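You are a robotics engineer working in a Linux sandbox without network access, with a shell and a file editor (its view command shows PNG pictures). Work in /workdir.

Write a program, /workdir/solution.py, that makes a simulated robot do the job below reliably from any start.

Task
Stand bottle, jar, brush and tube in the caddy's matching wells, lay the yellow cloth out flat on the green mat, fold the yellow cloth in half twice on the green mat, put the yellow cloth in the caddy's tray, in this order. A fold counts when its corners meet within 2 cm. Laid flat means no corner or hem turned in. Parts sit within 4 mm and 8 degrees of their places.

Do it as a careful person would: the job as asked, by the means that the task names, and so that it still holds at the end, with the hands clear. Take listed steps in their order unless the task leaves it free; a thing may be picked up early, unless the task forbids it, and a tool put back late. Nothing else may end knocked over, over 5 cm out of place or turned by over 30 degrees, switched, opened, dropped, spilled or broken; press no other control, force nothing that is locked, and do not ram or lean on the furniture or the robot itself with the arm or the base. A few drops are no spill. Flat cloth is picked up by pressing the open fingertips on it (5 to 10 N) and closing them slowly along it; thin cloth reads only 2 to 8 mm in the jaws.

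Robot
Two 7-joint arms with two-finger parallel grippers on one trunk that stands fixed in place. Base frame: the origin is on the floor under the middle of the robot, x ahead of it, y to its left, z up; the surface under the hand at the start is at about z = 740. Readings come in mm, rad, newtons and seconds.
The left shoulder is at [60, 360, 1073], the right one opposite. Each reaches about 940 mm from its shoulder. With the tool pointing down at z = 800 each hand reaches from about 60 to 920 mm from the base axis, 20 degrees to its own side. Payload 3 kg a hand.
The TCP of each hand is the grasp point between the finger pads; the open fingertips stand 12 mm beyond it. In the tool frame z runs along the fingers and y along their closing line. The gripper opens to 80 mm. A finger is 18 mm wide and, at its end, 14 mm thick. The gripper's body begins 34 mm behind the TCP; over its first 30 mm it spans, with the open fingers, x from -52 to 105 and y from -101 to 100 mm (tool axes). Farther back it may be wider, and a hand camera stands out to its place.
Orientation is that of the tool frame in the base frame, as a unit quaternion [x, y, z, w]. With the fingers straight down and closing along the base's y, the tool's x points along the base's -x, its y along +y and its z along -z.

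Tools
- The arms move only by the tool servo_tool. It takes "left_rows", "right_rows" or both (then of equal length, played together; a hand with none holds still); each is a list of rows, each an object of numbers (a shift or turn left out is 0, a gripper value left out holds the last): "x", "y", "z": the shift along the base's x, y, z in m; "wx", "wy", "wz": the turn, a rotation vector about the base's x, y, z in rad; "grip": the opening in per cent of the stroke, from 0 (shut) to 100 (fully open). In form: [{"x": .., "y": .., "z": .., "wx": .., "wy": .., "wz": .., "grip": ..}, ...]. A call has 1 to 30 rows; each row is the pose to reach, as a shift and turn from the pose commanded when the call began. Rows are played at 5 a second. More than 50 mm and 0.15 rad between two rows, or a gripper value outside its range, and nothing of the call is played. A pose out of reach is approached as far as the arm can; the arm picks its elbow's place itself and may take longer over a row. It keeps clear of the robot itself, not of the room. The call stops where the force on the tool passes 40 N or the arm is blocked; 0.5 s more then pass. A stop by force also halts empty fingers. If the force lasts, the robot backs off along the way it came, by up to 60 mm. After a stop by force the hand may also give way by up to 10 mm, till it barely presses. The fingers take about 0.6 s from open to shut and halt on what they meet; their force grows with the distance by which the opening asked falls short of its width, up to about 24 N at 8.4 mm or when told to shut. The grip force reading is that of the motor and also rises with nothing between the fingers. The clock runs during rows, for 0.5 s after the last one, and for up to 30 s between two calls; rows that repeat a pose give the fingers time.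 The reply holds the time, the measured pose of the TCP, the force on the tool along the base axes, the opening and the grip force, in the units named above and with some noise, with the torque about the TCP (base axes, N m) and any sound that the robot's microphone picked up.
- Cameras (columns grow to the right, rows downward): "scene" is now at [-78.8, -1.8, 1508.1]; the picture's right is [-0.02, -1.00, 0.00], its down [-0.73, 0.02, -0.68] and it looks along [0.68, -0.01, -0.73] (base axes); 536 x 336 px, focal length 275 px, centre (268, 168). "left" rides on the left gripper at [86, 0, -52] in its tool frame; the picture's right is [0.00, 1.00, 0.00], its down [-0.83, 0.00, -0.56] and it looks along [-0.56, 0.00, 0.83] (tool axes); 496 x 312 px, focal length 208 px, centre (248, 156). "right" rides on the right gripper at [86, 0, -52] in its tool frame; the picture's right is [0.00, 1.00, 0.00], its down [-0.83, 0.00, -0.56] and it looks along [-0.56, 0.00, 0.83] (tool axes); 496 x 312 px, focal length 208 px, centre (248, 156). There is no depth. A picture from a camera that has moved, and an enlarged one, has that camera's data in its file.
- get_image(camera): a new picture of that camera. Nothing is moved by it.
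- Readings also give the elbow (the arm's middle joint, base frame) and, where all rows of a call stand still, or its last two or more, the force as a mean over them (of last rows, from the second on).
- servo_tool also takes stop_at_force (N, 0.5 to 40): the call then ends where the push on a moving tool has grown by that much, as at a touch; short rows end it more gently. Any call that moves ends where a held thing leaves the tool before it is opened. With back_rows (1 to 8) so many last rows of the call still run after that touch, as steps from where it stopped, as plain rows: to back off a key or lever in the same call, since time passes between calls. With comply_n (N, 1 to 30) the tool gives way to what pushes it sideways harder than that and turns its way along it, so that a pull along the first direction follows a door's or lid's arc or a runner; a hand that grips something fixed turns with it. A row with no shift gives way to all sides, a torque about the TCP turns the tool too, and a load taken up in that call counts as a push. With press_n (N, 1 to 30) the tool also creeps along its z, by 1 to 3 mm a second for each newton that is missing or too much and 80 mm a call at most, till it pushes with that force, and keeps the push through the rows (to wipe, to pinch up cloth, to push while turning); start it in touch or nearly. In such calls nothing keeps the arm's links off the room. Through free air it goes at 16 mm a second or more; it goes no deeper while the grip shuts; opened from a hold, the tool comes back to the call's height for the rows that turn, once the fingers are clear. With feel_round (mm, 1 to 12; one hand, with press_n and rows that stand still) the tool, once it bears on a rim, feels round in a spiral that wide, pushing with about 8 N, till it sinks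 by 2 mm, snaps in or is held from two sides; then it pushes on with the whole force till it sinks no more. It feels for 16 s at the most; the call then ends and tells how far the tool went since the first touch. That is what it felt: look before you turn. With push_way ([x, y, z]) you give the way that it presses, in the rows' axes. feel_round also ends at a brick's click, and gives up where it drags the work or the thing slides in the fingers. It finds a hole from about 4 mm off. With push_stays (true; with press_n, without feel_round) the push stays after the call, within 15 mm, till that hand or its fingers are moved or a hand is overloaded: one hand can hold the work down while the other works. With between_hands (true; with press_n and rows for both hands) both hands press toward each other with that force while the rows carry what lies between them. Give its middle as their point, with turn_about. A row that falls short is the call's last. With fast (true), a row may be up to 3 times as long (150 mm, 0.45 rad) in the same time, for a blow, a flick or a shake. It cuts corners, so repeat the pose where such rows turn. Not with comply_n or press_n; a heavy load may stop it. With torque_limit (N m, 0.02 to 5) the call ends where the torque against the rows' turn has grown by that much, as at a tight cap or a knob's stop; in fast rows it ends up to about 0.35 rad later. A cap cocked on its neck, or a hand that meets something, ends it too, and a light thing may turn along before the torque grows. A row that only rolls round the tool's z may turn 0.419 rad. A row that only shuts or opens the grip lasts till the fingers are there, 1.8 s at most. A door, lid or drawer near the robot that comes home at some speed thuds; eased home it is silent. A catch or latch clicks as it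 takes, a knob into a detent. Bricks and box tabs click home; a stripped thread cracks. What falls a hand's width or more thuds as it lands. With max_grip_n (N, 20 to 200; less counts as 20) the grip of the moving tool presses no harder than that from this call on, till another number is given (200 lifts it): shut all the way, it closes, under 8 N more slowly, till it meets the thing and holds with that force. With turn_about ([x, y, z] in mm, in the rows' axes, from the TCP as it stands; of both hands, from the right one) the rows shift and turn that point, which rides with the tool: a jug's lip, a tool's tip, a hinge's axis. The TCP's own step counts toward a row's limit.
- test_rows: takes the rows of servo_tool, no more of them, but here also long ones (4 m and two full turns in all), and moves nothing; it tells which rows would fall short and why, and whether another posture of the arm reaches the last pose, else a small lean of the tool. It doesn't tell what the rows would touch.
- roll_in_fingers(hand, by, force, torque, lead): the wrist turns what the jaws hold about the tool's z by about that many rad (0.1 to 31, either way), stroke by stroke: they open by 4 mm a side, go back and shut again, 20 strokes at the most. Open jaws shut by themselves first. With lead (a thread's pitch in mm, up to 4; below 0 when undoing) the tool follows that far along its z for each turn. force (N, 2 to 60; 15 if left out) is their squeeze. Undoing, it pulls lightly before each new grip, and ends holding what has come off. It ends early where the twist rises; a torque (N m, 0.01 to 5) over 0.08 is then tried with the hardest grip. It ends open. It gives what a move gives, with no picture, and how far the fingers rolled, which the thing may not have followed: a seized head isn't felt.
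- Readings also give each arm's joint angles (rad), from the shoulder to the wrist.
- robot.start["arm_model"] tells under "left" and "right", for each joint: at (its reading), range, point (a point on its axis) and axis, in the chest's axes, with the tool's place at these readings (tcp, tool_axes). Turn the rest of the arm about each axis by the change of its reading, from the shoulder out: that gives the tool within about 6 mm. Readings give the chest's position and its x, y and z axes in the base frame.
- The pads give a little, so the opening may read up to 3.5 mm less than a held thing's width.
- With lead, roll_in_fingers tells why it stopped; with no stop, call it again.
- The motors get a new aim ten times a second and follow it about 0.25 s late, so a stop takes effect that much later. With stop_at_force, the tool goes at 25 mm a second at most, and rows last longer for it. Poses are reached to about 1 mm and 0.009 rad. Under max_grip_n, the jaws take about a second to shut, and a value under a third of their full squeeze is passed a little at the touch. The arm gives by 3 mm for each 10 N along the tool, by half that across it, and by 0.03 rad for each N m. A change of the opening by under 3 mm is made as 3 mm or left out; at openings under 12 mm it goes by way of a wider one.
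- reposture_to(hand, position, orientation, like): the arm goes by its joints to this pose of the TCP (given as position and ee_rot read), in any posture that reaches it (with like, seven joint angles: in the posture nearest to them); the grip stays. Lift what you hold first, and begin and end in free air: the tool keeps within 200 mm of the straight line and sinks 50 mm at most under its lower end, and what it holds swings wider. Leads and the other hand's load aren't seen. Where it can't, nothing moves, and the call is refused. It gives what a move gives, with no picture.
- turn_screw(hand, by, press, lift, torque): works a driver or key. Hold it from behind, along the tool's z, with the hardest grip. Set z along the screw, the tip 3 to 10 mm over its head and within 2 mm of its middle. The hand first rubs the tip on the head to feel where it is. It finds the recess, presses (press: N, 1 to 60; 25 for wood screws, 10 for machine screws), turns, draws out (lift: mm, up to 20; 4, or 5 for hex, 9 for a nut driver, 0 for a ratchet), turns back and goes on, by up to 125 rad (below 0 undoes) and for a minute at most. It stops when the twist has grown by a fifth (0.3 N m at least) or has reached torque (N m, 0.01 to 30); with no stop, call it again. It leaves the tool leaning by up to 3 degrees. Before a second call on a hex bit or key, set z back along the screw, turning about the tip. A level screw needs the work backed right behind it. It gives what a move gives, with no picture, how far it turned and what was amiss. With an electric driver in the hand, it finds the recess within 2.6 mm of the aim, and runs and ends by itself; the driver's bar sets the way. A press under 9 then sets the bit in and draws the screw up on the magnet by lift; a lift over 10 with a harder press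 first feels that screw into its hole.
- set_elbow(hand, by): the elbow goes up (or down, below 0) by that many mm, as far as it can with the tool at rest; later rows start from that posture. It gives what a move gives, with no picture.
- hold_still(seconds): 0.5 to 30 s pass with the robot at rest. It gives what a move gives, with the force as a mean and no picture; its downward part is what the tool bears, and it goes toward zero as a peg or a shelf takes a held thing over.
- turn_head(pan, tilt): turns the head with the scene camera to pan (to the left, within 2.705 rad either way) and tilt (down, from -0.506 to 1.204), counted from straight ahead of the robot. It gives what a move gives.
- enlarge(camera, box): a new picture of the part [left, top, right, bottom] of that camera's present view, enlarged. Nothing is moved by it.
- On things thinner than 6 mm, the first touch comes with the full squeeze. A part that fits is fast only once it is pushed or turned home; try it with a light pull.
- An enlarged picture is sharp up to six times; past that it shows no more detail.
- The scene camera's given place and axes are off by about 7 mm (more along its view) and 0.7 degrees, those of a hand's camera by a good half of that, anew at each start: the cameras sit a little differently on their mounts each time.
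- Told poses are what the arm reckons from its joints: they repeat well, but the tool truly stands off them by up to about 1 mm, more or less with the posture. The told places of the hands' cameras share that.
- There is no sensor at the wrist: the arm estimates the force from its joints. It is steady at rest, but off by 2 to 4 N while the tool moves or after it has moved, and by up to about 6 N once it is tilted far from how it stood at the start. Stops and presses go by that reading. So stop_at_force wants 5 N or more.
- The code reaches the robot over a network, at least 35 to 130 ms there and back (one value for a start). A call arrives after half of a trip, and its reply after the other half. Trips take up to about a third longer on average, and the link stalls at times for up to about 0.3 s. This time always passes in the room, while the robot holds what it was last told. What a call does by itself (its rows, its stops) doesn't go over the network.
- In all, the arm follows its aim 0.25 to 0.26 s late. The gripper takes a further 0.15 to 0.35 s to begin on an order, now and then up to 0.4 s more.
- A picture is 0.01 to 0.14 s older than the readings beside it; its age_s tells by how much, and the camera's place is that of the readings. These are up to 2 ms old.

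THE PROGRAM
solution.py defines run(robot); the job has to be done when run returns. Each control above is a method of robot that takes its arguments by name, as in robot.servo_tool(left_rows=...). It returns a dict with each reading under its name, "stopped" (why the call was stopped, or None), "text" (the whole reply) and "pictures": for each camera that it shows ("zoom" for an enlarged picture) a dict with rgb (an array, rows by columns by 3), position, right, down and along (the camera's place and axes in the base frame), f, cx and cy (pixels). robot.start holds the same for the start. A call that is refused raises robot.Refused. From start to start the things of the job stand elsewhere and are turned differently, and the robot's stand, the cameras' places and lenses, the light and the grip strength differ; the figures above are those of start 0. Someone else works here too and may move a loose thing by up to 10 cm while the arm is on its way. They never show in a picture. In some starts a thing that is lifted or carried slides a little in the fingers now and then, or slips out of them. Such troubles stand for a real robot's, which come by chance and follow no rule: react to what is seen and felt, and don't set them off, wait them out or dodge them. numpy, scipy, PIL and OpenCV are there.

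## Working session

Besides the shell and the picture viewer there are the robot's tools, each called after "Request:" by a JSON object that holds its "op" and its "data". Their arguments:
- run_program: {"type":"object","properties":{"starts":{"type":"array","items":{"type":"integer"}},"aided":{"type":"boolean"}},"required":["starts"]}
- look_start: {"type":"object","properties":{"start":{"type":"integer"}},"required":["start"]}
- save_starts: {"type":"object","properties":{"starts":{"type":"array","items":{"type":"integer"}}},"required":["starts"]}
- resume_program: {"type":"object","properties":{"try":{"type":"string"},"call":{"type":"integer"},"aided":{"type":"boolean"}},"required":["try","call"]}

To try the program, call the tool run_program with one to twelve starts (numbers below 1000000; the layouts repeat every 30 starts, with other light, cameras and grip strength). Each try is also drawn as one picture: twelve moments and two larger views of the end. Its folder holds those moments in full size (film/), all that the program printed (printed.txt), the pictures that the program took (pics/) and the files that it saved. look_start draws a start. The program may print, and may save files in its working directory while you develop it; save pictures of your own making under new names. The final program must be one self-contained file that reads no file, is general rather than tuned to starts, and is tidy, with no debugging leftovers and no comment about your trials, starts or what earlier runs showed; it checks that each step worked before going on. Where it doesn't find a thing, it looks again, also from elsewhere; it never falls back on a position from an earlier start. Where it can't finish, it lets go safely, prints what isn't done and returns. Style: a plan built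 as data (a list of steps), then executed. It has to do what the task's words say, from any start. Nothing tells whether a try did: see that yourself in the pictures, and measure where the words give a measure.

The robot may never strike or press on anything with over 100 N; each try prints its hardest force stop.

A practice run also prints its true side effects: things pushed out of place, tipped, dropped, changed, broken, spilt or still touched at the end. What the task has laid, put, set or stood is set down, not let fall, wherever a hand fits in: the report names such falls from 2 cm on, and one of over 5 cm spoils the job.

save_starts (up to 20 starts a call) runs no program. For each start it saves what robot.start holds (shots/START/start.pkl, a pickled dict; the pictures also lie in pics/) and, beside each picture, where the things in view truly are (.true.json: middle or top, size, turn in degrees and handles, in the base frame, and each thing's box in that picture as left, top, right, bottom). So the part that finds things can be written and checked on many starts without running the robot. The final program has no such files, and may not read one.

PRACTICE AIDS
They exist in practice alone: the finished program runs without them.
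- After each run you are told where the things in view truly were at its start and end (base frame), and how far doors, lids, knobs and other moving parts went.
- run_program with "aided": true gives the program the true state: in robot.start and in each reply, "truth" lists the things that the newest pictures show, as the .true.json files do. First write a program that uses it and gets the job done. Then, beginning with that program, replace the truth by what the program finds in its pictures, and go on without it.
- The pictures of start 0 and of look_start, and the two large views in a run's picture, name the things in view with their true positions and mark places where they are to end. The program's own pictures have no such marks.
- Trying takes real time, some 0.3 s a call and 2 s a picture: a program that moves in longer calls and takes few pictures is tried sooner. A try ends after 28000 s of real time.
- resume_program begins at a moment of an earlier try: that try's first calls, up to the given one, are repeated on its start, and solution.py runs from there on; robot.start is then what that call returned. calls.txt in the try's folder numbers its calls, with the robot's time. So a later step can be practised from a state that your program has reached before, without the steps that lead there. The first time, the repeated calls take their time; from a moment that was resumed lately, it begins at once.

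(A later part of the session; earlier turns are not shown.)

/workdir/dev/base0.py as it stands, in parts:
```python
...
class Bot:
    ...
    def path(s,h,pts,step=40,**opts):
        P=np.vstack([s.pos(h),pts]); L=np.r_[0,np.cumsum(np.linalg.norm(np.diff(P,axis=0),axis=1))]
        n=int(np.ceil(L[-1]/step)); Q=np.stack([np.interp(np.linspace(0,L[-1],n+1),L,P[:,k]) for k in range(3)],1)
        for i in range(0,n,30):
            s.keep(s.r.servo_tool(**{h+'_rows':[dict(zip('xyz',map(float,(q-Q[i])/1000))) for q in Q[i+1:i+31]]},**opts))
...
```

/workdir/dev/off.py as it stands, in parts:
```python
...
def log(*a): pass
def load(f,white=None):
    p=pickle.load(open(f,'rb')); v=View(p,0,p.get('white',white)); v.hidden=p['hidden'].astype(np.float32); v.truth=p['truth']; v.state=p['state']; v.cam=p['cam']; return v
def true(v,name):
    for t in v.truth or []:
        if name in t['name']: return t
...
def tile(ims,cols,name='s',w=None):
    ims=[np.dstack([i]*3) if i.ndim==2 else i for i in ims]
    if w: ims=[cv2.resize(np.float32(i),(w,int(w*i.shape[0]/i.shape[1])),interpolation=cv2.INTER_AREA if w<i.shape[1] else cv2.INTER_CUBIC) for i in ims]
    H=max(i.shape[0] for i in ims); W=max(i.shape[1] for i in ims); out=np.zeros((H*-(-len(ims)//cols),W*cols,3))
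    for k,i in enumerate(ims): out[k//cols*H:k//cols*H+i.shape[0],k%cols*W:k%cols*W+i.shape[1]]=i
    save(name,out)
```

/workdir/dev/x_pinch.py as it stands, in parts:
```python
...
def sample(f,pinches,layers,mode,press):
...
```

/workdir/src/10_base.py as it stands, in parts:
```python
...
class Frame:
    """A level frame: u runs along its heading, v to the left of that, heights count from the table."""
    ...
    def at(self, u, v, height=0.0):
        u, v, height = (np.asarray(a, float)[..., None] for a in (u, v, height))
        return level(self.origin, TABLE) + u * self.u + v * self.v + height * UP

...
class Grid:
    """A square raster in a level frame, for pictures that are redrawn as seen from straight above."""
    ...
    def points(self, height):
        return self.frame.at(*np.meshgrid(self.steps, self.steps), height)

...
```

```bash
cd /workdir && python dev/f3.py 1 047; python dev/f3.py 2 047; grep -h -E "pinch (left|right)" runs/047_start{0,3,7,8}/log.txt | grep " 79"
```

```text
047_start0   w [2.4 2.4] off    1   -2 | len  289  288 | moved ad bc   16  -22   16  -15 | z   30   33   32   29 | res L    5   -9 R    4    1
047_start0   w [2.4 2.6] off   -1    2 | len  289  285 | moved ad bc   27  -17   17  -31 | z   38   31   34   40 | res L  -12    3 R  -22  -11
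047_start1   w [2.4 2.4] off   -4   -3 | len  288  283 | moved ad bc   15  -16   13  -18 | z   30   30   33   30 | res L   -2   -2 R   -7   -2
047_start1   w [2.4 2.4] off   -1    0 | len  285  287 | moved ad bc   17  -18   17  -15 | z   32   34   31   28 | res L    0   -2 R   -5   -4
047_start13  w [2.4 2.4] off   -4   -1 | len  283  281 | moved ad bc   10  -37   32  -41 | z   32   47   50   57 | res L   14  -15 R   14    0
047_start13  w [2.4 2.4] off   -5    0 | len  284  287 | moved ad bc   13  -24   17  -14 | z   32   35   31   32 | res L  -17   -4 R   -8   -6
047_start17  w [2.4 2.4] off   -2   -5 | len  285  286 | moved ad bc   13  -19   18  -17 | z   34   33   35   31 | res L   13   -7 R    7    4
047_start17  w [2.4 2.4] off    1   -3 | len  286  291 | moved ad bc   14  -15   53  -23 | z   30   32   55   32 | res L    5   -4 R    0   13
047_start2   w [2.6 2.3] off   -5    0 | len  273  293 | moved ad bc   39  -36   20  -14 | z   53   46   29   27 | res L   13   17 R   -5   -5
047_start2   w [2.3 2.3] off   -1    0 | len  293  291 | moved ad bc   18  -36   17  -15 | z   31   49   29   28 | res L   19  -15 R    8   -1
047_start24  w [2.5 2.5] off   -4    1 | len  291  281 | moved ad bc   18  -19   18  -26 | z   31   31   38   36 | res L  -11    1 R  -19   -5
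047_start3   w [2.4 2.6] off   -1    1 | len  286  287 | moved ad bc   15  -16   19  -15 | z   33   30   31   33 | res L    9   -3 R    1   -4
047_start4   w [2.3 2.5] off    6    0 | len  285  288 | moved ad bc   17  -17   17  -15 | z   29   39   33   30 | res L   -3   -7 R   -5   -2
047_start7   w [2.2 2.2] off   -4   -1 | len  285  287 | moved ad bc   15  -19   12  -17 | z   34   28   30   32 | res L   -5    3 R   -7   -6
047_start7   w [2.2 2.2] off   -6    1 | len  288  291 | moved ad bc   14  -20   20  -14 | z   31   30   34   31 | res L    2   -2 R   -3   -5
047_start8   w [2.4 2.4] off   -1   -7 | len  286  280 | moved ad bc   16  -17   10  -17 | z   34   33   34   30 | res L    6   -5 R    2    1
047_start8   w [2.4 2.6] off   -2    0 | len  296  282 | moved ad bc   46  -17   14  -15 | z   50   29   35   32 | res L   -5    9 R  -10   -1
047_start9   w [2.3 2.3] off   -3   -1 | len  289  287 | moved ad bc   16  -19   17  -16 | z   31   29   36   32 | res L   -3   -2 R   -4   -3
047_start1   w [4.2 4.4] u abcd -146  146  153 -144 R   -1 | moved   30  -28  -29   30 | z   52   46   26   54 | along   -2  -10   14   -2 across   -2    8   -1   -5 was   -1    3    1   -3
047_start1   w [4.  4.6] u abcd -141  149  154 -141 R    1 | moved   29  -29  -28   28 | z   49   44   33   52 | along   -1   -4   11   -6 across   -1    1   -2    1 was    2    2   -2    0
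047_start4   w [4.2 4.6] u abcd -144  148  153 -141 R   -1 | moved   39  -32  -31   36 | z   58   44   28   55 | along  -11   -2   17   -5 across    9    2   -4   -6 was    1    4    2   -6
047_start7   w [2.9 4.6] u abcd -139  150  153 -141 R    2 | moved   29  -33  -34   28 | z   53   46   41   43 | along    2   -8    3    4 across    0    2   -2    0 was    2    2   -3    0
047_start8   w [3.9 3.6] u abcd -146  145  155 -141 R    0 | moved   27  -35  -34   27 | z   47   56   29   41 | along    2  -18   14    4 across    3    9  -15    4 was   -6    2    0    4
047_start9   w [3.6 3.6] u abcd -148  146  150 -144 R   -2 | moved   29  -31  -30   27 | z   48   54   32   42 | along    3  -20   15    2 across    9    6  -20    5 was    1    2   -1   -1
 pinch left 500.1 [-165.9, -45.7] 79.0 lean 0.1 z 15.2 w 4.2 23.9 OK
 pinch right 500.1 [-163.1, -159.2] 79.0 lean 0.36 z 17.1 w 5.8 18.6 OK
 pinch left 538.6 [-171.2, -42.3] 79.0 lean 0.1 z 15.2 w 4.4 24.2 OK
 pinch right 538.6 [-161.8, -157.3] 79.0 lean 0.36 z 17.0 w 7.6 19.3 OK
 pinch left 580.2 [-169.9, -38.7] 79.0 lean 0.1 z 15.1 w 4.0 20.9 OK
 pinch right 580.2 [-160.5, -155.6] 79.0 lean 0.36 z 17.0 w 7.2 19.3 OK
 pinch left 617.4 [-175.1, -37.4] 79.0 lean 0.1 z 14.9 w 4.2 22.9 OK
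 pinch right 617.4 [-159.5, -154.8] 79.0 lean 0.36 z 17.3 w 7.6 19.7 OK
 pinch left 922.8 [-163.8, -42.6] 79.0 lean 0.1 z 14.4 w 4.0 27.4 OK
 pinch right 922.8 [-162.0, -157.9] 79.0 lean 0.36 z 17.1 w 7.4 20.2 OK
 pinch left 965.2 [-171.2, -37.9] 79.0 lean 0.1 z 14.4 w 4.2 27.4 OK
 pinch right 965.2 [-164.1, -156.2] 79.0 lean 0.36 z 17.1 w 7.4 20.4 OK
 pinch left 348.2 [-168.4, -39.3] 79.0 lean 0.1 z 14.9 w 3.8 43.3 OK
 pinch right 348.2 [-168.4, -158.7] 79.0 lean 0.36 z 17.0 w 11.3 43.2 OK
 pinch left 393.2 [-168.1, -36.2] 79.0 lean 0.1 z 15.0 w 5.7 42.6 OK
 pinch right 393.2 [-164.5, -156.8] 79.0 lean 0.36 z 17.2 w 11.3 42.9 OK
 pinch left 457.2 [-166.6, -34.1] 79.0 lean 0.1 z 14.9 w 3.5 43.1 OK
 pinch right 457.2 [-161.4, -155.8] 79.0 lean 0.36 z 17.2 w 3.8 43.2 OK
 pinch left 920.7 [-166.1, -41.1] 79.0 lean 0.1 z 15.1 w 2.9 43.5 OK
 pinch right 920.7 [-164.6, -159.6] 79.0 lean 0.36 z 17.0 w 4.6 43.1 OK
 pinch left 253.4 [-163.0, -46.3] 79.0 lean 0.1 z 15.0 w 3.6 43.4 OK
 pinch right 253.4 [-165.9, -161.7] 79.0 lean 0.36 z 17.3 w 6.5 30.2 OK
 pinch left 598.1 [-167.1, -39.0] 79.0 lean 0.1 z 15.0 w 3.9 17.2 OK
 pinch right 598.1 [-167.5, -157.1] 79.0 lean 0.36 z 17.2 w 3.6 44.3 OK
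 pinch right 797.8 [-215.6, -2.0] 40 lean 0.12 z 14.9 w 2.0 43.7 OK
```

```bash
cd /workdir && cat src/20_see.py
```

```text
# ---------------------------------------------------------------- the things and how they look

# A tone gives the three figures of View.tones in the shade and in the light, and their spread.
GREEN = (-1.1, -0.55, -0.18), (-0.8, -0.55, -0.18), (0.75, 0.17, 0.15)
SLATE = (-0.55, -0.06, 0.08), (-0.35, -0.06, 0.08), (0.2, 0.04, 0.04)
BLUE = (-1.4, -0.3, 0.36), (-0.6, -0.44, 0.52), (0.45, 0.09, 0.09)
MILKY = (-0.9, -0.015, 0.0), (0.15, -0.01, 0.03), (0.25, 0.03, 0.03)
AMBER = (-1.6, 0.22, -0.18), (-0.85, 0.39, -0.7), (0.35, 0.06, 0.09)
CHARCOAL = (-1.9, 0.0, 0.05), (-1.0, -0.03, 0.07), (0.25, 0.045, 0.045)
RED = (-1.5, 0.85, 0.04), (-0.7, 1.0, -0.05), (0.4, 0.22, 0.1)
BRISTLE = (-2.0, 0.16, -0.17), (-1.0, 0.17, -0.18), (0.3, 0.06, 0.07)
PALE_BLUE = (-1.0, -0.28, 0.17), (0.05, -0.22, 0.15), (0.3, 0.06, 0.04)
WHITE = (-0.5, -0.03, 0.04), (0.25, -0.01, 0.03), (0.2, 0.03, 0.03)

FLOOR, RIM = 4.0, 22.0
TRAY_HALF = 108.5
CADDY_MIDDLE, CADDY_HALF = (0.0, 35.0), (110.0, 145.0)
LEAST_SCORE, GOOD_SCORE = 0.045, 0.17
ROUND = np.linspace(0, 2 * np.pi, 48, endpoint=False)


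@dataclass(frozen=True)
class Item:
    """A round thing. Heights count from its foot; its well is given in the tray's frame."""
    name: str
    parts: tuple        # (lower height, upper height, radius, tone), the most telling part first
    grip_height: float
    side_grips: tuple   # the heights at which it can be gripped while it lies
    sway: float         # let go with this tilt, it settles upright
    well: tuple
    well_radius: float
    well_score: float   # what its top scores at least when it stands in its well

    @property
    def height(self):
        return max(part[1] for part in self.parts)

    @property
    def radius(self):
        return max(part[2] for part in self.parts)

    @property
    def top(self):
        """The item with its highest part alone."""
        return replace(self, parts=(max(self.parts, key=lambda part: part[1]),))


BOTTLE = Item("bottle", ((73, 88, 10.3, BLUE), (0, 64, 18.0, MILKY)),
              62, (54, 42, 28), 0.14, (-83.0, 145.0), 21.6, 0.36)
JAR = Item("jar", ((0, 33, 21.5, AMBER), (33, 43, 22.0, CHARCOAL)),
           40, (32, 24, 16), 0.42, (-19.2, 145.0), 25.7, 0.45)
BRUSH = Item("brush", ((0, 43, 13.8, RED), (52, 78, 12.0, BRISTLE)),
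             44, (35, 24, 14), 0.14, (41.6, 145.0), 17.7, 0.42)
TUBE = Item("tube", ((0, 23, 10.7, PALE_BLUE), (23, 57, 10.7, PALE_BLUE), (57, 69, 11.0, WHITE)),
            66, (57, 46, 32, 18), 0.05, (90.6, 145.0), 14.3, 0.28)
ITEMS = (BOTTLE, JAR, BRUSH, TUBE)


def circle(centre, radius):
    return np.asarray(centre, float) + radius * np.stack([np.cos(ROUND), np.sin(ROUND), 0 * ROUND], -1)[:, :len(centre)]


@dataclass
class Body:
    """An item where it stands or lies, and how well the pictures bear that out."""
    item: Item
    foot: np.ndarray
    axis: np.ndarray
    score: float = 1.0

    def at(self, height):
        return self.foot + height * self.axis

    @property
    def middle(self):
        return self.at(self.item.height / 2)

    @property
    def tilt(self):
        return float(np.arccos(np.clip(self.axis[2], -1, 1)))

    @property
    def stands(self):
        """Whether it stands upright on the table or the caddy's floor."""
        return self.tilt < 0.01 and self.foot[2] < TABLE + (FLOOR + RIM) / 2

    @cached_property
    def outline(self):
        turn = Rotation.from_rotvec(self.tilt * np.cross(UP, towards(heading(self.axis))))
        return self.foot + turn.apply(np.vstack([circle(height * UP, radius)[::3]
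                                                 for *ends, radius, _ in self.item.parts for height in ends]))

    @property
    def bottom(self):
        return self.outline[:, 2].min() - TABLE

    def distance(self, points):
        along = (points - self.foot) @ self.axis
        aside = np.linalg.norm(np.cross(points - self.foot, self.axis), axis=-1)
        return min(np.max([aside - radius, -along, along - min(high + 9, self.item.height)], 0).min()
                   for _, high, radius, _ in self.item.parts)

    def carried(self, start, end):
        """Where it gets to in a hand that goes from one pose to the other."""
        turn = rotation(end) * rotation(start).inv()
        return Body(self.item, end[:3] + turn.apply(self.foot - start[:3]), turn.apply(self.axis))


def best_cell(score):
    """The column and row of the highest score, and that score."""
    row, column = np.unravel_index(np.argmax(score), score.shape)
    return (column, row), float(score[row, column])


def find_mat(view):
    """The frame of the mat, with u along its length to the robot's right, and its half length and width."""
    grid = Grid(Frame(np.array([700.0, 0.0]), 0.0), 800, 2.0)
    green = ndimage.binary_opening(view.sample(view.likeness(GREEN), grid.points(0)) > 0.1, np.ones((3, 3)))
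    patch = largest_patch(ndimage.binary_closing(green, np.ones((5, 5))))
    if patch.sum() * grid.cell ** 2 < 1e5:
        raise Setback("the green mat is not in sight")
    middle, size, degrees = cv2.minAreaRect(np.argwhere(patch)[:, ::-1].astype(np.float32))
    angle = np.radians(degrees) + (np.pi / 2 if size[1] > size[0] else 0)
    return Frame(grid.place(middle), angle % np.pi - np.pi), np.sort(size)[::-1] * grid.cell / 2


def spot_caddy(view, near):
    """Roughly where the caddy's grey floor shows."""
    grid = Grid(Frame(near, 0.0), 750, 5.0)
    cell, _ = best_cell(cv2.blur(view.sample(view.likeness(SLATE), grid.points(FLOOR)), (35, 35)))
    return grid.place(cell)


def rim_lines(view, grid):
    """Thin light lines at the height of the caddy's rims."""
    points = grid.points(RIM)
    light = view.sample(np.ascontiguousarray(view.tones[..., 0]), points)
    lines = cv2.GaussianBlur(light, (0, 0), 0.6 / grid.cell) - cv2.GaussianBlur(light, (0, 0), 2.5 / grid.cell)
    return np.tanh(lines / 0.12) * ndimage.binary_erosion(view.shows(points), iterations=int(3 / grid.cell))


def caddy_rims():
    side = np.linspace(-TRAY_HALF, TRAY_HALF, 48)
    edges = [np.c_[side, np.full(48, sign * TRAY_HALF)] for sign in (-1, 1)]
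    return np.vstack(edges + [edge[:, ::-1] for edge in edges] + [circle(i.well, i.well_radius) for i in ITEMS])


def turned(points, angle):
    return points @ np.array([[np.cos(angle), np.sin(angle)], [-np.sin(angle), np.cos(angle)]])


def line_strength(lines, grid, points):
    cells = (points - grid.steps[0]) / grid.cell
    return ndimage.map_coordinates(lines, [cells[:, 1], cells[:, 0]], order=1).mean()


def climb(score, start, steps):
    simplex = np.vstack([start, start + np.diag(steps)])
    result = optimize.minimize(lambda x: -score(x), start, method="Nelder-Mead",
                               options={"initial_simplex": simplex, "xatol": 0.002, "fatol": 1e-4})
    return result.x, -result.fun


def find_caddy(view, near):
    """The frame of the caddy's tray, with v towards the wells."""
    grid, rims = Grid(Frame(near, 0.0), 400, 1.0), caddy_rims()
    lines = rim_lines(view, grid)
    broad = cv2.resize(cv2.GaussianBlur(np.maximum(lines, 0), (0, 0), 1.5), (267, 267), interpolation=cv2.INTER_AREA)
    broad -= cv2.GaussianBlur(broad, (0, 0), 3)
    guesses = []
    for angle in np.radians(np.arange(0, 360, 1.5)):
        kernel = np.zeros((141, 141), np.float32)
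        cells = np.round(turned(rims, angle) / 3 + 70).astype(int)
        np.add.at(kernel, (cells[:, 1], cells[:, 0]), 1.0)
        cell, score = best_cell(cv2.filter2D(broad, -1, kernel, borderType=cv2.BORDER_CONSTANT))
        guesses.append((score, 3.0 * cell[0] - 399, 3.0 * cell[1] - 399, angle))
    fits = [climb(lambda x: line_strength(lines, grid, turned(rims, x[2]) + x[:2]), np.array(guess[1:]), [1.5, 1.5, 0.01])
            for guess in sorted(guesses)[-6:]]
    (u, v, angle), strength = max(fits, key=lambda fit: fit[1])
    log("caddy", u, v, angle, strength)  #D
    if strength < 0.17:
        raise Setback("the caddy is not in sight")
    return Frame(grid.frame.at(u, v), wrapped(angle))


def find_well(view, item, caddy, bodies):
    """The middle of the item's well, from the rims around it that the bodies leave in sight."""
    for body in bodies:
        view.hide(body.outline)
    grid = Grid(Frame(caddy.at(*item.well), caddy.angle), 130, 0.5)
    lines = rim_lines(view, grid)
    rims = caddy_rims() - item.well
    rims = rims[np.linalg.norm(rims, axis=1) < 105]
    shown = view.shows(grid.frame.at(*rims.T[:, None], RIM)).mean()
    start = max((np.array([u, v, 0.0]) for u in range(-8, 9) for v in range(-8, 9)),
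                key=lambda x: line_strength(lines, grid, rims + x[:2]))
    fit, strength = climb(lambda x: line_strength(lines, grid, turned(rims, x[2]) + x[:2]), start, [0.5, 0.5, 0.01])
    log("well", item.name, fit, strength, shown)  #D
    if strength < 0.42 * shown:
        raise Setback(f"the well of the {item.name} is not where it was")
    return grid.frame.at(*fit[:2], FLOOR)


class Finder:
    """Finds an item in pictures by its tones and edges. A guess is the item's middle followed by its axis."""

    def __init__(self, item, views):
        self.item, self.views = item, views
        self.fits = [[np.minimum(1.5 * view.likeness(tone), 1) * (1 - view.hidden) for *_, tone in item.parts]
                     for view in views]
        self.faces, edges = [], []
        ring = circle(np.zeros(3), 1.0)
        for low, high, radius, _ in item.parts:
            face = [(radius * way + h * UP, way) for way in ring[[-8, -4, 0, 4, 8]] for h in np.linspace(low + 2, high - 2, 5)]
            edges += [(radius * way + h * UP, way, 0 * UP) for way in ring[12::24] for h in np.arange(low + 2, high, 6)]
            for end, outward in ((0, -UP), (item.height, UP)):
                if end in (low, high):
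                    face += [(share * radius * way + end * UP, outward * 2 * radius / (high - low))
                             for way in ring[::6] for share in (0.45, 0.85)]
                    edges += [(radius * way + end * UP, way, outward) for way in ring[::3]]
            self.faces.append(np.swapaxes(face, 0, 1))
        self.edges = np.swapaxes(edges, 0, 1)

    def anywhere(self, near, half):
        """The item as it stands or lies about that place."""
        rng = np.random.default_rng(0)
        low, high, *_ = self.item.parts[0]
        peaks, axes = self._peaks(near, half), unit(rng.normal(size=(6000, 3)))
        middles = (rng.choice(peaks, len(axes), p=[0.6, 0.25, 0.15]) + axes * (self.item.height - low - high) / 2
                   + rng.normal(size=axes.shape) * self.item.radius / 2.5)
        free = self._improve(np.c_[middles, axes], [5, 5, 5, 0.25, 0.25, 0.25])
        guesses = [self._upright_guesses(near, 160), self._upright_guesses(peaks[0], 30), np.r_[free.middle, UP]]
        upright = self._improve(np.vstack(guesses), [4, 4, 4, 0, 0, 0])
        log(" found", self.item.name, free.middle, round(np.degrees(free.tilt)), round(np.degrees(heading(free.axis))), free.score, "up", upright.foot, upright.score / free.score, true(self.item.name))  #D
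        return upright if upright.score > 0.88 * free.score else free

    def standing(self, foot):
        """The item, to a millimetre, by its edges alone, if it stands within a centimetre of that foot."""
        grid = Grid(Frame(foot, 0.0), 10, 0.4)
        middles = grid.points(foot[2] - TABLE + self.item.height / 2).reshape(-1, 3)
        contrast = self._shares(np.c_[middles, np.tile(UP, (len(middles), 1))])[-1]
        cell, _ = best_cell(ndimage.gaussian_filter(contrast.reshape(len(grid.steps), -1), 1.5))
        body = Body(self.item, grid.place(cell, foot[2] - TABLE), UP)
        log(" stands", self.item.name, body.middle, self._scores(np.r_[body.middle, UP][None])[0], true(self.item.name))  #D
        return replace(body, score=self._scores(np.r_[body.middle, UP][None])[0])

    def fills(self, well):
        """Whether the item shows upright in that well."""
        log(" fills", self.item.name, self._scores(self._upright_guesses(well, 5, 1.0)).max(), true(self.item.name))  #D
        return self._scores(self._upright_guesses(well, 5, 1.0)).max() > self.item.well_score

    def _upright_guesses(self, near, half, cell=5.0):
        middles = Grid(Frame(near, 0.0), half, cell).points(FLOOR + self.item.height / 2).reshape(-1, 3)
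        return np.c_[middles, np.tile(UP, (len(middles), 1))]

    def _peaks(self, near, half):
        """The three places in the room where all pictures show most of the first part's tone."""
        grid, heights = Grid(Frame(near, 0.0), half, 4.0), np.arange(8, 112, 6)
        room = np.array([cv2.GaussianBlur(sum(view.sample(fits[0], grid.points(height))
                                              for view, fits in zip(self.views, self.fits)), (0, 0), self.item.parts[0][2] / 8)
                         for height in heights])
        peaks = np.argwhere(room == ndimage.maximum_filter(room, 9))
        peaks = peaks[np.argsort(-room[tuple(peaks.T)])[:3]]
        return grid.place(peaks[:, :0:-1], heights[peaks[:, 0]])

    def _improve(self, guesses, spread):
        """Varies the best guesses less and less; gives the body of the very best one."""
        rng = np.random.default_rng(0)
        for share in 0.75 ** np.arange(10):
            best = guesses[np.argsort(-self._scores(guesses))[:24]]
            guesses = np.vstack([best, np.repeat(best, 20, 0) + share * rng.normal(0, spread, (20 * len(best), 6))])
            guesses[:, 3:] = unit(guesses[:, 3:])
        scores = self._scores(guesses)
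        middle, axis = guesses[np.argmax(scores)].reshape(2, 3)
        return Body(self.item, middle - self.item.height / 2 * axis, axis, scores.max())

    def _scores(self, guesses):
        middles, axes = guesses[:, :3], guesses[:, 3:]
        telling, *others, edges = self._shares(guesses)
        bottoms = (middles[:, 2] - TABLE - np.abs(axes[:, 2]) * self.item.height / 2
                   - np.hypot(axes[:, 0], axes[:, 1]) * self.item.radius)
        resting = np.exp(-np.abs(bottoms - np.clip(bottoms, -6, RIM + 4)) / 20)
        return (telling + 0.2) ** 0.7 * np.prod(np.add(others, 0.2), 0) ** 0.5 * edges ** 1.5 * resting

    def _shares(self, guesses):
        sums = sum(self._evidence(view, fits, guesses[:, :3], guesses[:, 3:]) for view, fits in zip(self.views, self.fits))
        return sums[:, 0] / (sums[:, 1] + 1e-6)

    def _evidence(self, view, fits, middles, axes):
        """For each part's tone and for the edges: what speaks for each guess in one picture, and how much could."""
        feet, eye = (middles - self.item.height / 2 * axes)[:, None], unit(view.position - middles)
        side = unit(np.cross(axes, eye))
        frames = np.stack([np.cross(side, axes), side, axes], 1)
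        facing = (frames @ eye[..., None])[..., 0]
        evidence = []
        for (points, normals), fit in zip(self.faces, fits):
            weights, points = np.maximum(facing @ normals.T, 0), feet + points @ frames
            evidence.append((weights * view.sample(fit, points), weights * (0.3 + 0.7 * view.shows(points))))
        points, sideways, endways = self.edges
        weights, points = (facing @ sideways.T) * (facing @ endways.T) <= 0, feet + points @ frames
        step = max(1.0, 1.3 * np.linalg.norm(view.position - middles[0]) / view.focal) * unit(sideways + endways) @ frames
        change = (view.sample(view.tones, points + step) - view.sample(view.tones, points - step)) * [1, 2, 2]
        contrast, shown = np.minimum(np.linalg.norm(change, axis=-1), 1) ** 0.5, view.shows(points)
        evidence.append((weights * shown * contrast, weights * (0.3 + 0.7 * shown)))
        return np.array([np.sum(pair, -1) for pair in evidence])
```

```bash
cd /workdir && cat dev/off.py dev/vc.py; cat dev/x_pinch.py | head -60; python - <<'EOF'
import re,glob,ast,numpy as np
P=[]
for f in glob.glob('/workdir/runs/0[34]*/log.txt'):
    for l in open(f):
        if 'TRUE survey' in l:
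            for c in ast.literal_eval(re.search(r'\[\[.*\]\]',l)[0]):
                if c[1]<-195: P.append(tuple(c))
print(sorted(set(P),key=lambda c:-c[1]))
EOF
```

```text
# offline helpers: from off import *
import glob,pickle,os,sys
_src=''.join(open(f).read() for f in sorted(glob.glob('/workdir/src/*.py')))
exec(_src)
np.set_printoptions(precision=1,suppress=True,linewidth=170)
def log(*a): pass
def load(f,white=None):
    p=pickle.load(open(f,'rb')); v=View(p,0,p.get('white',white)); v.hidden=p['hidden'].astype(np.float32); v.truth=p['truth']; v.state=p['state']; v.cam=p['cam']; return v
def true(v,name):
    for t in v.truth or []:
        if name in t['name']: return t
def save(name,im): cv2.imwrite('/workdir/tmp/'+name+'.png',np.clip(im,0,255).astype(np.uint8)[...,::-1] if im.ndim==3 else np.clip(im,0,255).astype(np.uint8))
def tile(ims,cols,name='s',w=None):
    ims=[np.dstack([i]*3) if i.ndim==2 else i for i in ims]
    if w: ims=[cv2.resize(np.float32(i),(w,int(w*i.shape[0]/i.shape[1])),interpolation=cv2.INTER_AREA if w<i.shape[1] else cv2.INTER_CUBIC) for i in ims]
    H=max(i.shape[0] for i in ims); W=max(i.shape[1] for i in ims); out=np.zeros((H*-(-len(ims)//cols),W*cols,3))
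    for k,i in enumerate(ims): out[k//cols*H:k//cols*H+i.shape[0],k%cols*W:k%cols*W+i.shape[1]]=i
    save(name,out)
# dev/vc.py RUN cols size start:n,n ...  views cropped to the cloth, true corners marked
import sys; sys.path.insert(0,'/workdir/dev')
from off import *
run,cols,w=sys.argv[1],int(sys.argv[2]),int(sys.argv[3]); ims=[]
for a in sys.argv[4:]:
    s,ns=a.split(':')
    for n in ns.split(','):
        v=load(glob.glob(f'/workdir/runs/{run}_start{s}')[0]+'/views/%03d.pkl'%int(n)); t=true(v,'yellow cloth')
        y=largest_patch(ndimage.binary_dilation((v.tones[...,1]-v.tones[...,2]>.6)&(v.tones[...,1]<.55),iterations=2)); r,c=np.nonzero(y)
        if len(r)==0: r,c=np.array([0,300]),np.array([0,480])
        m=np.array([c.min()+c.max(),r.min()+r.max()])/2; k=w/(1.12*max(np.ptp(r),np.ptp(c))+8)
        im=np.ascontiguousarray(np.clip(cv2.warpAffine(v.rgb,np.array([[k,0,w/2-k*m[0]],[0,k,w/2-k*m[1]]],float),(w,w),flags=cv2.INTER_CUBIC),0,255).astype(np.uint8))
        if t:
            for p in v.project(np.array(t['own_corners'])): cv2.circle(im,tuple(int(x) for x in (p-.5-m)*k+w/2),3,(255,0,0),-1)
        cv2.putText(im,f"{s} #{n}",(4,16),0,.5,(255,0,255),2); ims.append(im)
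tile(ims,cols)
# pinch study on one and two layers
import json,random
TIME_LIMIT=560
def snap(f):
    f.arms.robot.get_image(camera='scene'); t=true('yellow cloth')
    if not t: return None
    c=np.array(t['own_corners']); return np.c_[f.bench.mat.local(c),c[:,2]-740].round(1).tolist()
def sample(f,pinches,layers,mode,press):
    A=f.arms; op=pinches[LEFT].opening; pinches=f.fitted_together(pinches)
    f.bench.travel({h:reaching(h,p.pose(60)) for h,p in pinches.items()},dict.fromkeys(pinches,op))
    S=[snap(f)]; f._press(pinches,press); z=[A.height(h) for h in HANDS]
    if mode!='once':
        for a,b in ((op,op-18),(op-18,12)):
            A.jaws({h:np.linspace(a,b,int((a-b)/4)+1)[1:] for h in pinches},press_n=press); S.append(snap(f))
    if mode=='rise':
        A.shift(pinches,6*UP,step=5,may_stop=True); A.jaws({h:[0,0] for h in pinches},max_grip_n=20)
    else: A.jaws({h:[0,0] for h in pinches},press_n=press,max_grip_n=20); A.shift(pinches,6*UP,step=5,may_stop=True)
    A.jaws({h:[0,0] for h in pinches},max_grip_n=200); S.append(snap(f)); f.cameras.look(LEFT); f.cameras.look(RIGHT)
    f.held=dict(pinches)
    log('EXP',json.dumps(dict(n=DBG['n'],layers=layers,mode=mode,press=press,op=op,z=z,w=[A.width(h) for h in HANDS],lean=[p.lean for p in pinches.values()],P=[f.bench.mat.local(p.point).tolist() for p in pinches.values()],S=S)))
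def spread_again(f):
    f.pinch({h:replace(p,opening=0.) for h,p in {}.items()}) if 0 else None
def flatten(f):
    hands=list(f.held); A=f.arms; P=f.held; f.held={}
    A.jaws({h:[0]*6 for h in hands},press_n=6.)
    A.jaws({h:np.linspace(13,min(P[h].opening+4,80),10) for h in hands},press_n=6.); A.shift(hands,45*UP,step=15)
def study(f,rng):
    crease,P=f.crease(LONG_CREASE,0); mode=rng.choice(['once','grad','rise']); op=rng.choice([38.,50.,62.]); press=rng.choice([5.,10.,16.])
    sample(f,{h:replace(p,point=p.point-78*crease.v,opening=op) for h,p in P.items()},1,mode,press); flatten(f)
    f.survey()
    def pinch(pinches,press=None):
        op=rng.choice([38.,50.,62.])
        sample(f,{h:replace(p,opening=op) for h,p in pinches.items()},1,rng.choice(['once','grad','rise']),rng.choice([5.,10.,16.]))
        f.held={h:p for h,p in f.held.items() if f.arms.holds(h)}
    f.pinch=pinch
    try: f.fold(LONG_CREASE,0)
    finally: del f.pinch
    f.survey(); f.expect(SIDE,SIDE/2,35)
    for off in (0,-88,-44):
        crease,P=f.crease(SHORT_CREASE,1); op=rng.choice([60.,70.,79.])
        sample(f,{h:replace(p,point=p.point+off*f.bench.mat.u,opening=op) for h,p in P.items()},2,rng.choice(['once','grad','rise']),rng.choice([5.,10.,16.])); flatten(f)
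def run(robot):
    robot=prepare(robot); bench=Bench(robot); DBG['bench']=bench; f=Folding(bench); A=bench.arms; rng=random.Random(DBG['sid']+5)
    bench.look_round(); bench.survey_caddy(); bench.survey_mat(); bench.bodies={i:Body(i,bench.caddy.at(*i.well,FLOOR),UP) for i in ITEMS}; f.survey()
    while A.readings['time']<TIME_LIMIT:
        if not succeeds(robot,'lay',f.lay_out): succeeds(robot,'let go',f.let_go)
        if succeeds(robot,'lay',f.check_flat) or (f.cloth.area>.93*SIDE**2 and f.last==f.smooth):
            done('lay the cloth out flat',A)
            if not succeeds(robot,'study',partial(study,f,rng)): succeeds(robot,'let go',f.let_go)
            f.throws=MOST_THROWS; f.last=None; succeeds(robot,'s',f.survey)
[(-40, -196, 6), (26, -196, 4), (59, -196, 6), (7, -197, 6), (32, -197, 1), (-7, -197, 7), (28, -197, 1), (-58, -198, 5), (3, -198, 5), (48, -198, 18), (-235, -198, 8), (16, -198, 10), (18, -199, 1), (-13, -199, 9), (20, -199, 1), (-1, -199, 7), (9, -199, 2), (28, -199, 2), (28, -200, 2), (19, -200, 1), (-4, -200, 2), (21, -201, 1), (28, -201, 5), (-13, -201, 5), (-95, -201, 1), (-27, -202, 7), (20, -202, 9), (18, -202, 10), (-290, -202, 1), (36, -202, 1), (30, -202, 6), (-187, -203, 3), (-234, -203, 4), (26, -203, 7), (23, -203, 1), (-256, -203, 10), (-270, -203, 7), (34, -204, 1), (12, -204, 7), (-151, -204, 1), (11, -204, 1), (8, -205, 1), (-110, -205, 1), (-169, -206, 1), (0, -206, 1), (-266, -206, 1), (-1, -206, 1), (21, -206, 1), (0, -207, 10), (20, -207, 1), (-237, -207, -1), (-32, -207, 7), (-198, -208, 1), (30, -209, 7), (-32, -209, 8), (-265, -209, 0), (-245, -209, 20), (25, -210, 11), (28, -210, 2), (-232, -210, 5), (-246, -210, 7), (-240, -210, 0), (-80, -211, -4), (20, -211, 0), (-265, -213, -8), (-185, -214, 1), (-43, -214, 6), (-235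, -214, -3), (-13, -216, 4), (-93, -216, 1), (-29, -222, 3), (-16, -222, 6), (-191, -223, 0), (-254, -223, 8), (-159, -227, -47), (-105, -228, -6), (-160, -233, -729), (-14, -234, -40), (-129, -235, -23), (-305, -257, -734), (-51, -296, -739), (-238, -415, -739)]
```

```bash
cd /workdir && cat > dev/edge.py <<'EOF'
import sys; sys.path.insert(0,'/workdir/dev')
from off import *
ims=[]
for s,n in ((4,59),(17,29),(8,38)):
    v=load(glob.glob(f'/workdir/runs/047_start{s}')[0]+'/views/%03d.pkl'%(n-1)); t=true(v,'green mat'); print(t)
    m=Frame(np.array(t.get('top',t.get('centre'))),-np.pi/4)
    g=Grid(Frame(m.at(-130,-130),m.angle),300,1.0); im=v.sample(v.rgb,g.points(0))[::-1]; ims.append(im)
    col=v.sample(v.rgb,m.at(*np.meshgrid(np.arange(-300,100,2.),np.arange(-240,-170,2.)))).mean(1); print(np.c_[np.arange(-240,-170,2),col].round().astype(int).tolist())
v=load('/workdir/runs/047_start4/views/001.pkl'); ims.append(cv2.resize(v.rgb,(601,377)))
tile(ims,2)
EOF
python dev/edge.py
```

```text
{'name': 'green mat', 'top': [827.0, -191.0, 740.0], 'size': [620.0, 370.0], 'yaw': -45.0}
[[-240, 102, 99, 93], [-238, 102, 99, 92], [-236, 102, 100, 93], [-234, 103, 100, 93], [-232, 102, 99, 93], [-230, 102, 100, 92], [-228, 103, 100, 93], [-226, 102, 100, 92], [-224, 102, 99, 92], [-222, 102, 99, 92], [-220, 102, 99, 92], [-218, 102, 99, 92], [-216, 101, 98, 91], [-214, 101, 98, 91], [-212, 101, 99, 91], [-210, 101, 98, 91], [-208, 103, 100, 92], [-206, 120, 116, 106], [-204, 169, 163, 152], [-202, 210, 204, 191], [-200, 215, 208, 195], [-198, 215, 207, 194], [-196, 215, 208, 194], [-194, 216, 208, 194], [-192, 216, 208, 195], [-190, 216, 209, 195], [-188, 217, 210, 196], [-186, 214, 209, 195], [-184, 167, 173, 157], [-182, 93, 114, 96], [-180, 66, 98, 78], [-178, 64, 100, 78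], [-176, 70, 104, 80], [-174, 86, 115, 85], [-172, 100, 118, 76]]
{'name': 'green mat', 'top': [757.0, -120.0, 740.0], 'size': [620.0, 370.0], 'yaw': -45.0}
[[-240, 69, 70, 63], [-238, 69, 69, 62], [-236, 69, 70, 63], [-234, 69, 70, 63], [-232, 69, 70, 63], [-230, 69, 70, 63], [-228, 69, 70, 63], [-226, 69, 70, 63], [-224, 69, 70, 63], [-222, 69, 70, 63], [-220, 69, 70, 63], [-218, 69, 70, 62], [-216, 69, 70, 62], [-214, 68, 69, 61], [-212, 71, 71, 63], [-210, 92, 93, 82], [-208, 140, 141, 128], [-206, 151, 152, 139], [-204, 149, 151, 137], [-202, 149, 151, 137], [-200, 149, 151, 137], [-198, 149, 150, 136], [-196, 149, 151, 136], [-194, 149, 151, 137], [-192, 151, 153, 139], [-190, 146, 151, 137], [-188, 79, 93, 79], [-186, 40, 65, 49], [-184, 40, 68, 52], [-182, 38, 68, 52], [-180, 41, 72, 55], [-178, 42, 72, 56], [-176, 40, 68, 51], [-174, 44, 68, 48], [-172, 57, 73, 44]]
{'name': 'green mat', 'top': [792.0, -85.0, 740.0], 'size': [620.0, 370.0], 'yaw': -45.0}
[[-240, 93, 95, 83], [-238, 93, 95, 84], [-236, 94, 95, 84], [-234, 94, 95, 84], [-232, 94, 95, 84], [-230, 94, 96, 84], [-228, 94, 96, 84], [-226, 94, 95, 84], [-224, 94, 95, 84], [-222, 93, 95, 84], [-220, 94, 95, 84], [-218, 94, 95, 84], [-216, 93, 95, 83], [-214, 93, 94, 83], [-212, 92, 94, 82], [-210, 93, 95, 82], [-208, 113, 114, 99], [-206, 158, 161, 142], [-204, 188, 191, 170], [-202, 191, 195, 172], [-200, 190, 194, 171], [-198, 190, 193, 171], [-196, 190, 193, 170], [-194, 189, 193, 170], [-192, 189, 193, 170], [-190, 191, 194, 172], [-188, 184, 191, 168], [-186, 125, 141, 119], [-184, 64, 91, 69], [-182, 53, 83, 61], [-180, 61, 86, 56], [-178, 97, 110, 62], [-176, 123, 125, 57], [-174, 135, 132, 52], [-172, 138, 132, 49]]
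```

View /workdir/tmp/s.png

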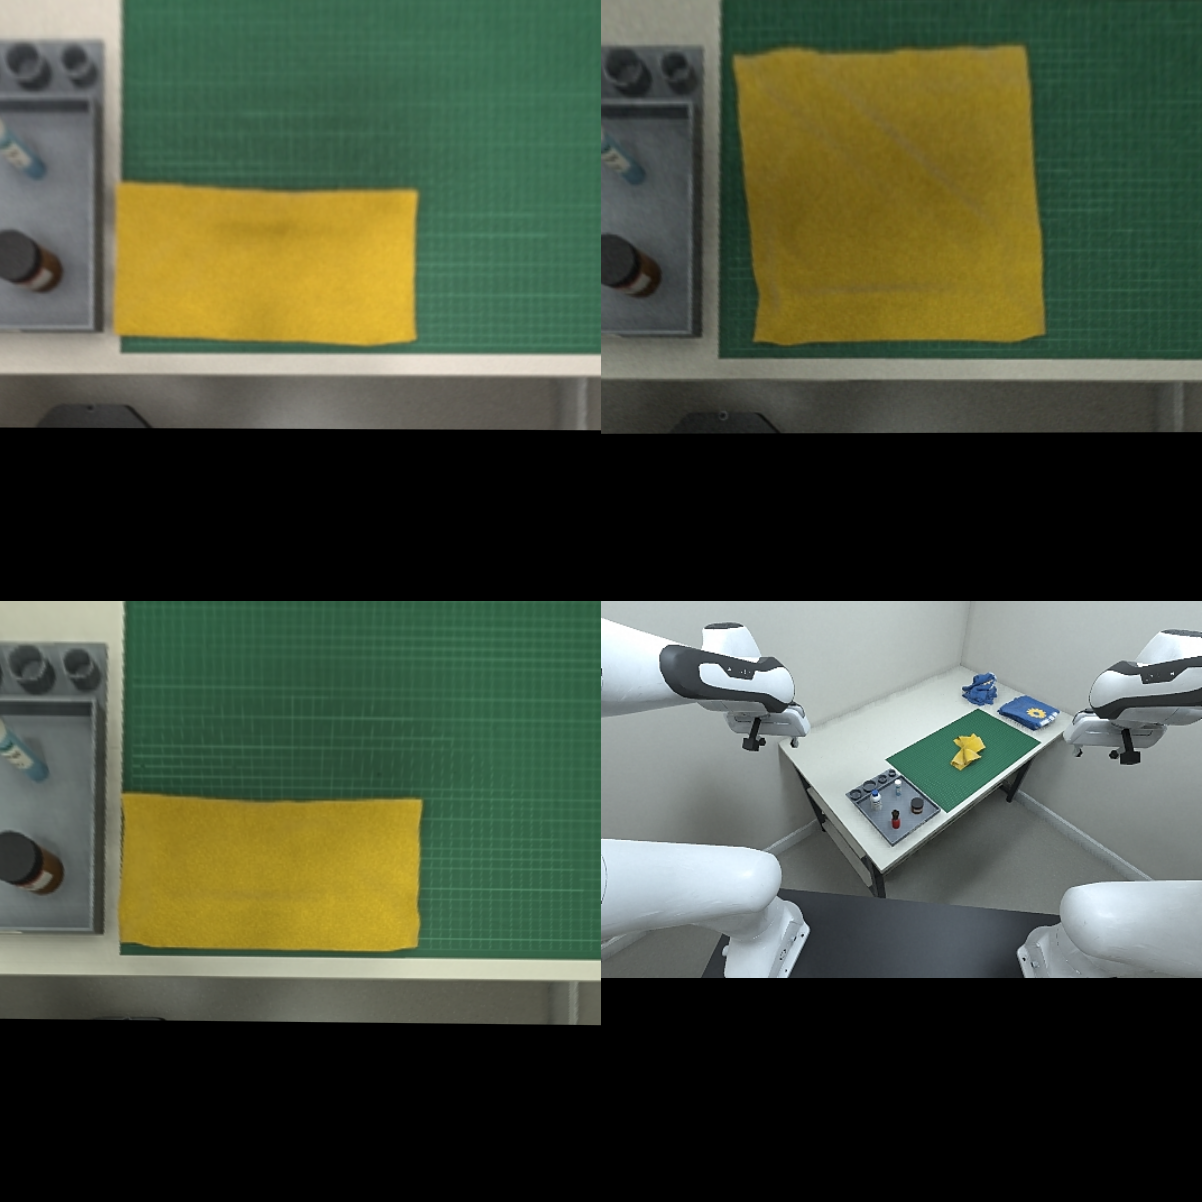

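```bash
cd /workdir && sed -n 1,175p src/30_items.py
```

```text
# ---------------------------------------------------------------- the workplace

OVER_ALL = 130.0


def hand_points(p, opening):
    """Points on the gripper's body, camera and fingers in a pose."""
    bar = [(x, y) for x in np.linspace(-32, 32, 6) for y in np.linspace(-101, 101, 15)]
    stalk = [(x, y) for x in np.linspace(-52, 105, 13) for y in np.linspace(-22, 22, 4)]
    body = [(x, y, z) for x, y in bar + stalk for z in (-34, -49, -64, -85)]
    fingers = [(x, side * (opening / 2 + y), z) for x in (-9, -3, 3, 9) for side in (-1, 1)
               for y, z in (*((y, FINGERTIP) for y in np.linspace(0, 14, 5)), (17, -10), (24, -30))]
    return p[:3] + rotation(p).apply(body), p[:3] + rotation(p).apply(fingers)


def clearance(points, bodies):
    return min((body.distance(points) for body in bodies), default=np.inf)


def arm_balls(hand, p):
    """Balls, as middles and radii, that fill the gripper, the wrist and the forearm's end in a pose."""
    wrist = p[:3] - np.outer([110, 160, 210, 260], rotation(p).apply(UP))
    forearm = wrist[2] - np.outer([-35, 88, 170], towards(bearing(hand, p))) + np.outer([0, 0, 40], UP)
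    gripper = np.vstack(hand_points(p, STROKE))
    return np.vstack([wrist, forearm, gripper]), np.r_[[58] * 5, [85] * 2, [4] * len(gripper)]


def gap_between(poses):
    (lefts, left_radii), (rights, right_radii) = (arm_balls(hand, poses[hand]) for hand in HANDS)
    return (np.linalg.norm(lefts[:, None] - rights, axis=2) - left_radii[:, None] - right_radii).min()


def parting(p, other):
    """The shift that gives a hand room from the other one, where that is close."""
    return np.clip(240 - apart(p, other), 0, 60) * unit(level(p[:3] - other[:3], 0))


class Bench:
    """The robot at its table, with what it has last seen there."""

    def __init__(self, robot):
        self.arms = Arms(robot)
        self.cameras = Cameras(self.arms)
        self.mat = self.mat_half = self.caddy = None
        self.bodies = {}

    def park(self, *hands):
        """Takes the open hands aside; one by one where they cannot go together."""
        for group in (hands, *zip(hands), *zip(hands)):
            with suppress(Setback):
                self._withdraw([hand for hand in group if not self._is_parked(hand)])
        for hand in hands:
            if self.arms.height(hand) > 100 and (self.arms.is_twisted(hand) or not self._is_parked(hand)):
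                self.arms.reposture(hand, pose(PARKING[hand], 0.0))
        if not all(map(self._is_parked, hands)):
            raise Setback("an arm cannot be taken aside")

    def _is_parked(self, hand):
        return np.linalg.norm(self.arms.position(hand) - PARKING[hand]) < 20

    def _withdraw(self, hands):
        paths = {}
        for hand in hands:
            start = self.arms.pose(hand)
            parted = shifted(start, parting(start, self.arms.position(OTHER[hand])) + max(TABLE + 70 - start[2], 0) * UP)
            raised = shifted(parted, max(TABLE + 150 - parted[2], 0) * UP)
            paths[hand] = [reaching(hand, parted), reaching(hand, raised), pose(PARKING[hand], 0.0)]
        if paths:
            self.arms.move(paths, opening=dict.fromkeys(paths, STROKE))

    def travel(self, targets, openings=None):
        """Takes empty hands to their poses, over all that stands on the table."""
        paths = {}
        for hand, target in targets.items():
            start, end = self.arms.pose(hand), target.copy()
            if apart(start, end) > 60 or abs(start[5] - end[5]) > 0.5:
                end = shifted(end, parting(end, targets[OTHER[hand]])) if OTHER[hand] in targets else end
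                start[2], end[2] = max(start[2], TABLE + OVER_ALL), max(end[2], TABLE + OVER_ALL)
            else:
                start[2] = max(start[2], min(end[2], TABLE + 60))
            paths[hand] = [start, end, target]
        self.arms.move(paths, opening=openings or dict.fromkeys(targets, STROKE), dwell=1)

    def from_rims(self, points):
        """How far each point is from the tray's walls and the row of wells, as seen from above."""
        outside = (np.abs(self.caddy.local(points) - CADDY_MIDDLE) - CADDY_HALF).max(-1)
        return np.maximum(outside, TRAY_HALF - 3 - np.abs(self.caddy.local(points)).max(-1))

    def ground(self, points):
        """The height of the caddy's floor or of the table under each point."""
        return np.where((np.abs(self.caddy.local(points) - CADDY_MIDDLE) < CADDY_HALF).all(-1), FLOOR, 0.0)

    def is_over_mat(self, points, margin=0.0):
        return bool((np.abs(self.mat.local(points)) < self.mat_half + margin).all())

    def others(self, item=None):
        return [body for body in self.bodies.values() if body.item is not item]

    def room(self, points, item=None):
        """How far the points keep from the caddy's rims and from the items but one."""
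        over_rims = np.maximum(self.from_rims(points), points[..., 2] - TABLE - RIM)
        return min(clearance(points, self.others(item)), over_rims.min())

    def look_round(self):
        """Finds the mat and the caddy, first from the head and then from the hands."""
        self.park(*HANDS)
        for pan in (None, -0.4, 0.4, 0.0):
            if pan is not None:
                self.arms.robot.turn_head(pan=pan, tilt=0.8)
            scene = self.cameras.look("scene")
            try:
                self.mat, self.mat_half = find_mat(scene)
                break
            except Setback:
                continue
        else:
            raise Setback("the green mat is not in sight")
        self._calibrate(RIGHT, self.mat.at(-50, -150, 360), self.mat.angle + np.pi / 2)
        self.survey_mat()
        self.park(RIGHT)
        near = spot_caddy(scene, self.mat.origin)
        self._calibrate(LEFT, level(near, TABLE + 270) - 50 * self.mat.u, self.mat.angle)
        self.caddy = find_caddy(self.cameras.look(LEFT), near)

    def _calibrate(self, hand, point, yaw):
        for turn in (0.0, 0.6, -0.6, 1.2):
            self.travel({hand: pose(point, yaw + turn)})
            try:
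                return self.cameras.calibrate(hand)
            except Setback:
                continue
        raise Setback(f"the {hand} camera does not show the finger pads clearly")

    def survey_mat(self):
        self.travel({RIGHT: pose(self.mat.at(-50, -150, 360), self.mat.angle + np.pi / 2)})
        self.mat, self.mat_half = find_mat(self.cameras.look(RIGHT))
        log("mat", self.mat.origin, np.degrees(self.mat.angle), self.mat_half)  #D

    def views_of(self, place, height):
        """Pictures of a place from three sides."""
        yaws, views = bearing(LEFT, place) + np.array([1.1, -0.3, -1.7]), []
        for yaw in yaws if self.arms.yaw[LEFT] > yaws[1] else yaws[::-1]:
            self.travel({LEFT: reaching(LEFT, pose(level(place, TABLE + height) - (0.5 * height - 60) * towards(yaw), yaw))})
            self.arms.unwind(LEFT)
            views.append(self.cameras.look(LEFT))
        return views

    def survey_caddy(self):
        """Finds the caddy and the items anew; looks around for what shows badly, and closely at what has strayed."""
        self.bodies, sightings, doubtful = {}, [], ITEMS
        for place in ((0, 45), (0, 300), (220, 120), (-100, 200)):
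            views = self.views_of(self.caddy.at(*place), 240)
            if not sightings:
                self.caddy = find_caddy(views[1], self.caddy.origin)
            sightings += [self._sight(item, views, self.caddy.at(*place), 300) for item in doubtful]
            best = {body.item: body for body in sorted(sightings, key=lambda body: body.score)}
            doubtful = [item for item in ITEMS if best[item].score < GOOD_SCORE]
            if not doubtful:
                break
        for item, body in best.items():
            if not body.stands or apart(body.foot, self.caddy.origin) > 220:
                best[item] = self._sight(item, self.views_of(body.middle, 170), body.middle, 120)
            if best[item].score < LEAST_SCORE:
                raise Setback(f"the {item.name} is not in sight")
        self.bodies = best

    def _sight(self, item, views, near, half):
        well = self.caddy.at(*item.well, FLOOR)
        return Body(item, well, UP) if Finder(item.top, views).fills(well) else Finder(item, views).anywhere(near, half)


# ---------------------------------------------------------------- standing the items in their wells

OVER_RIMS = RIM + 15.0
MOST_ROLLS = 4
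```

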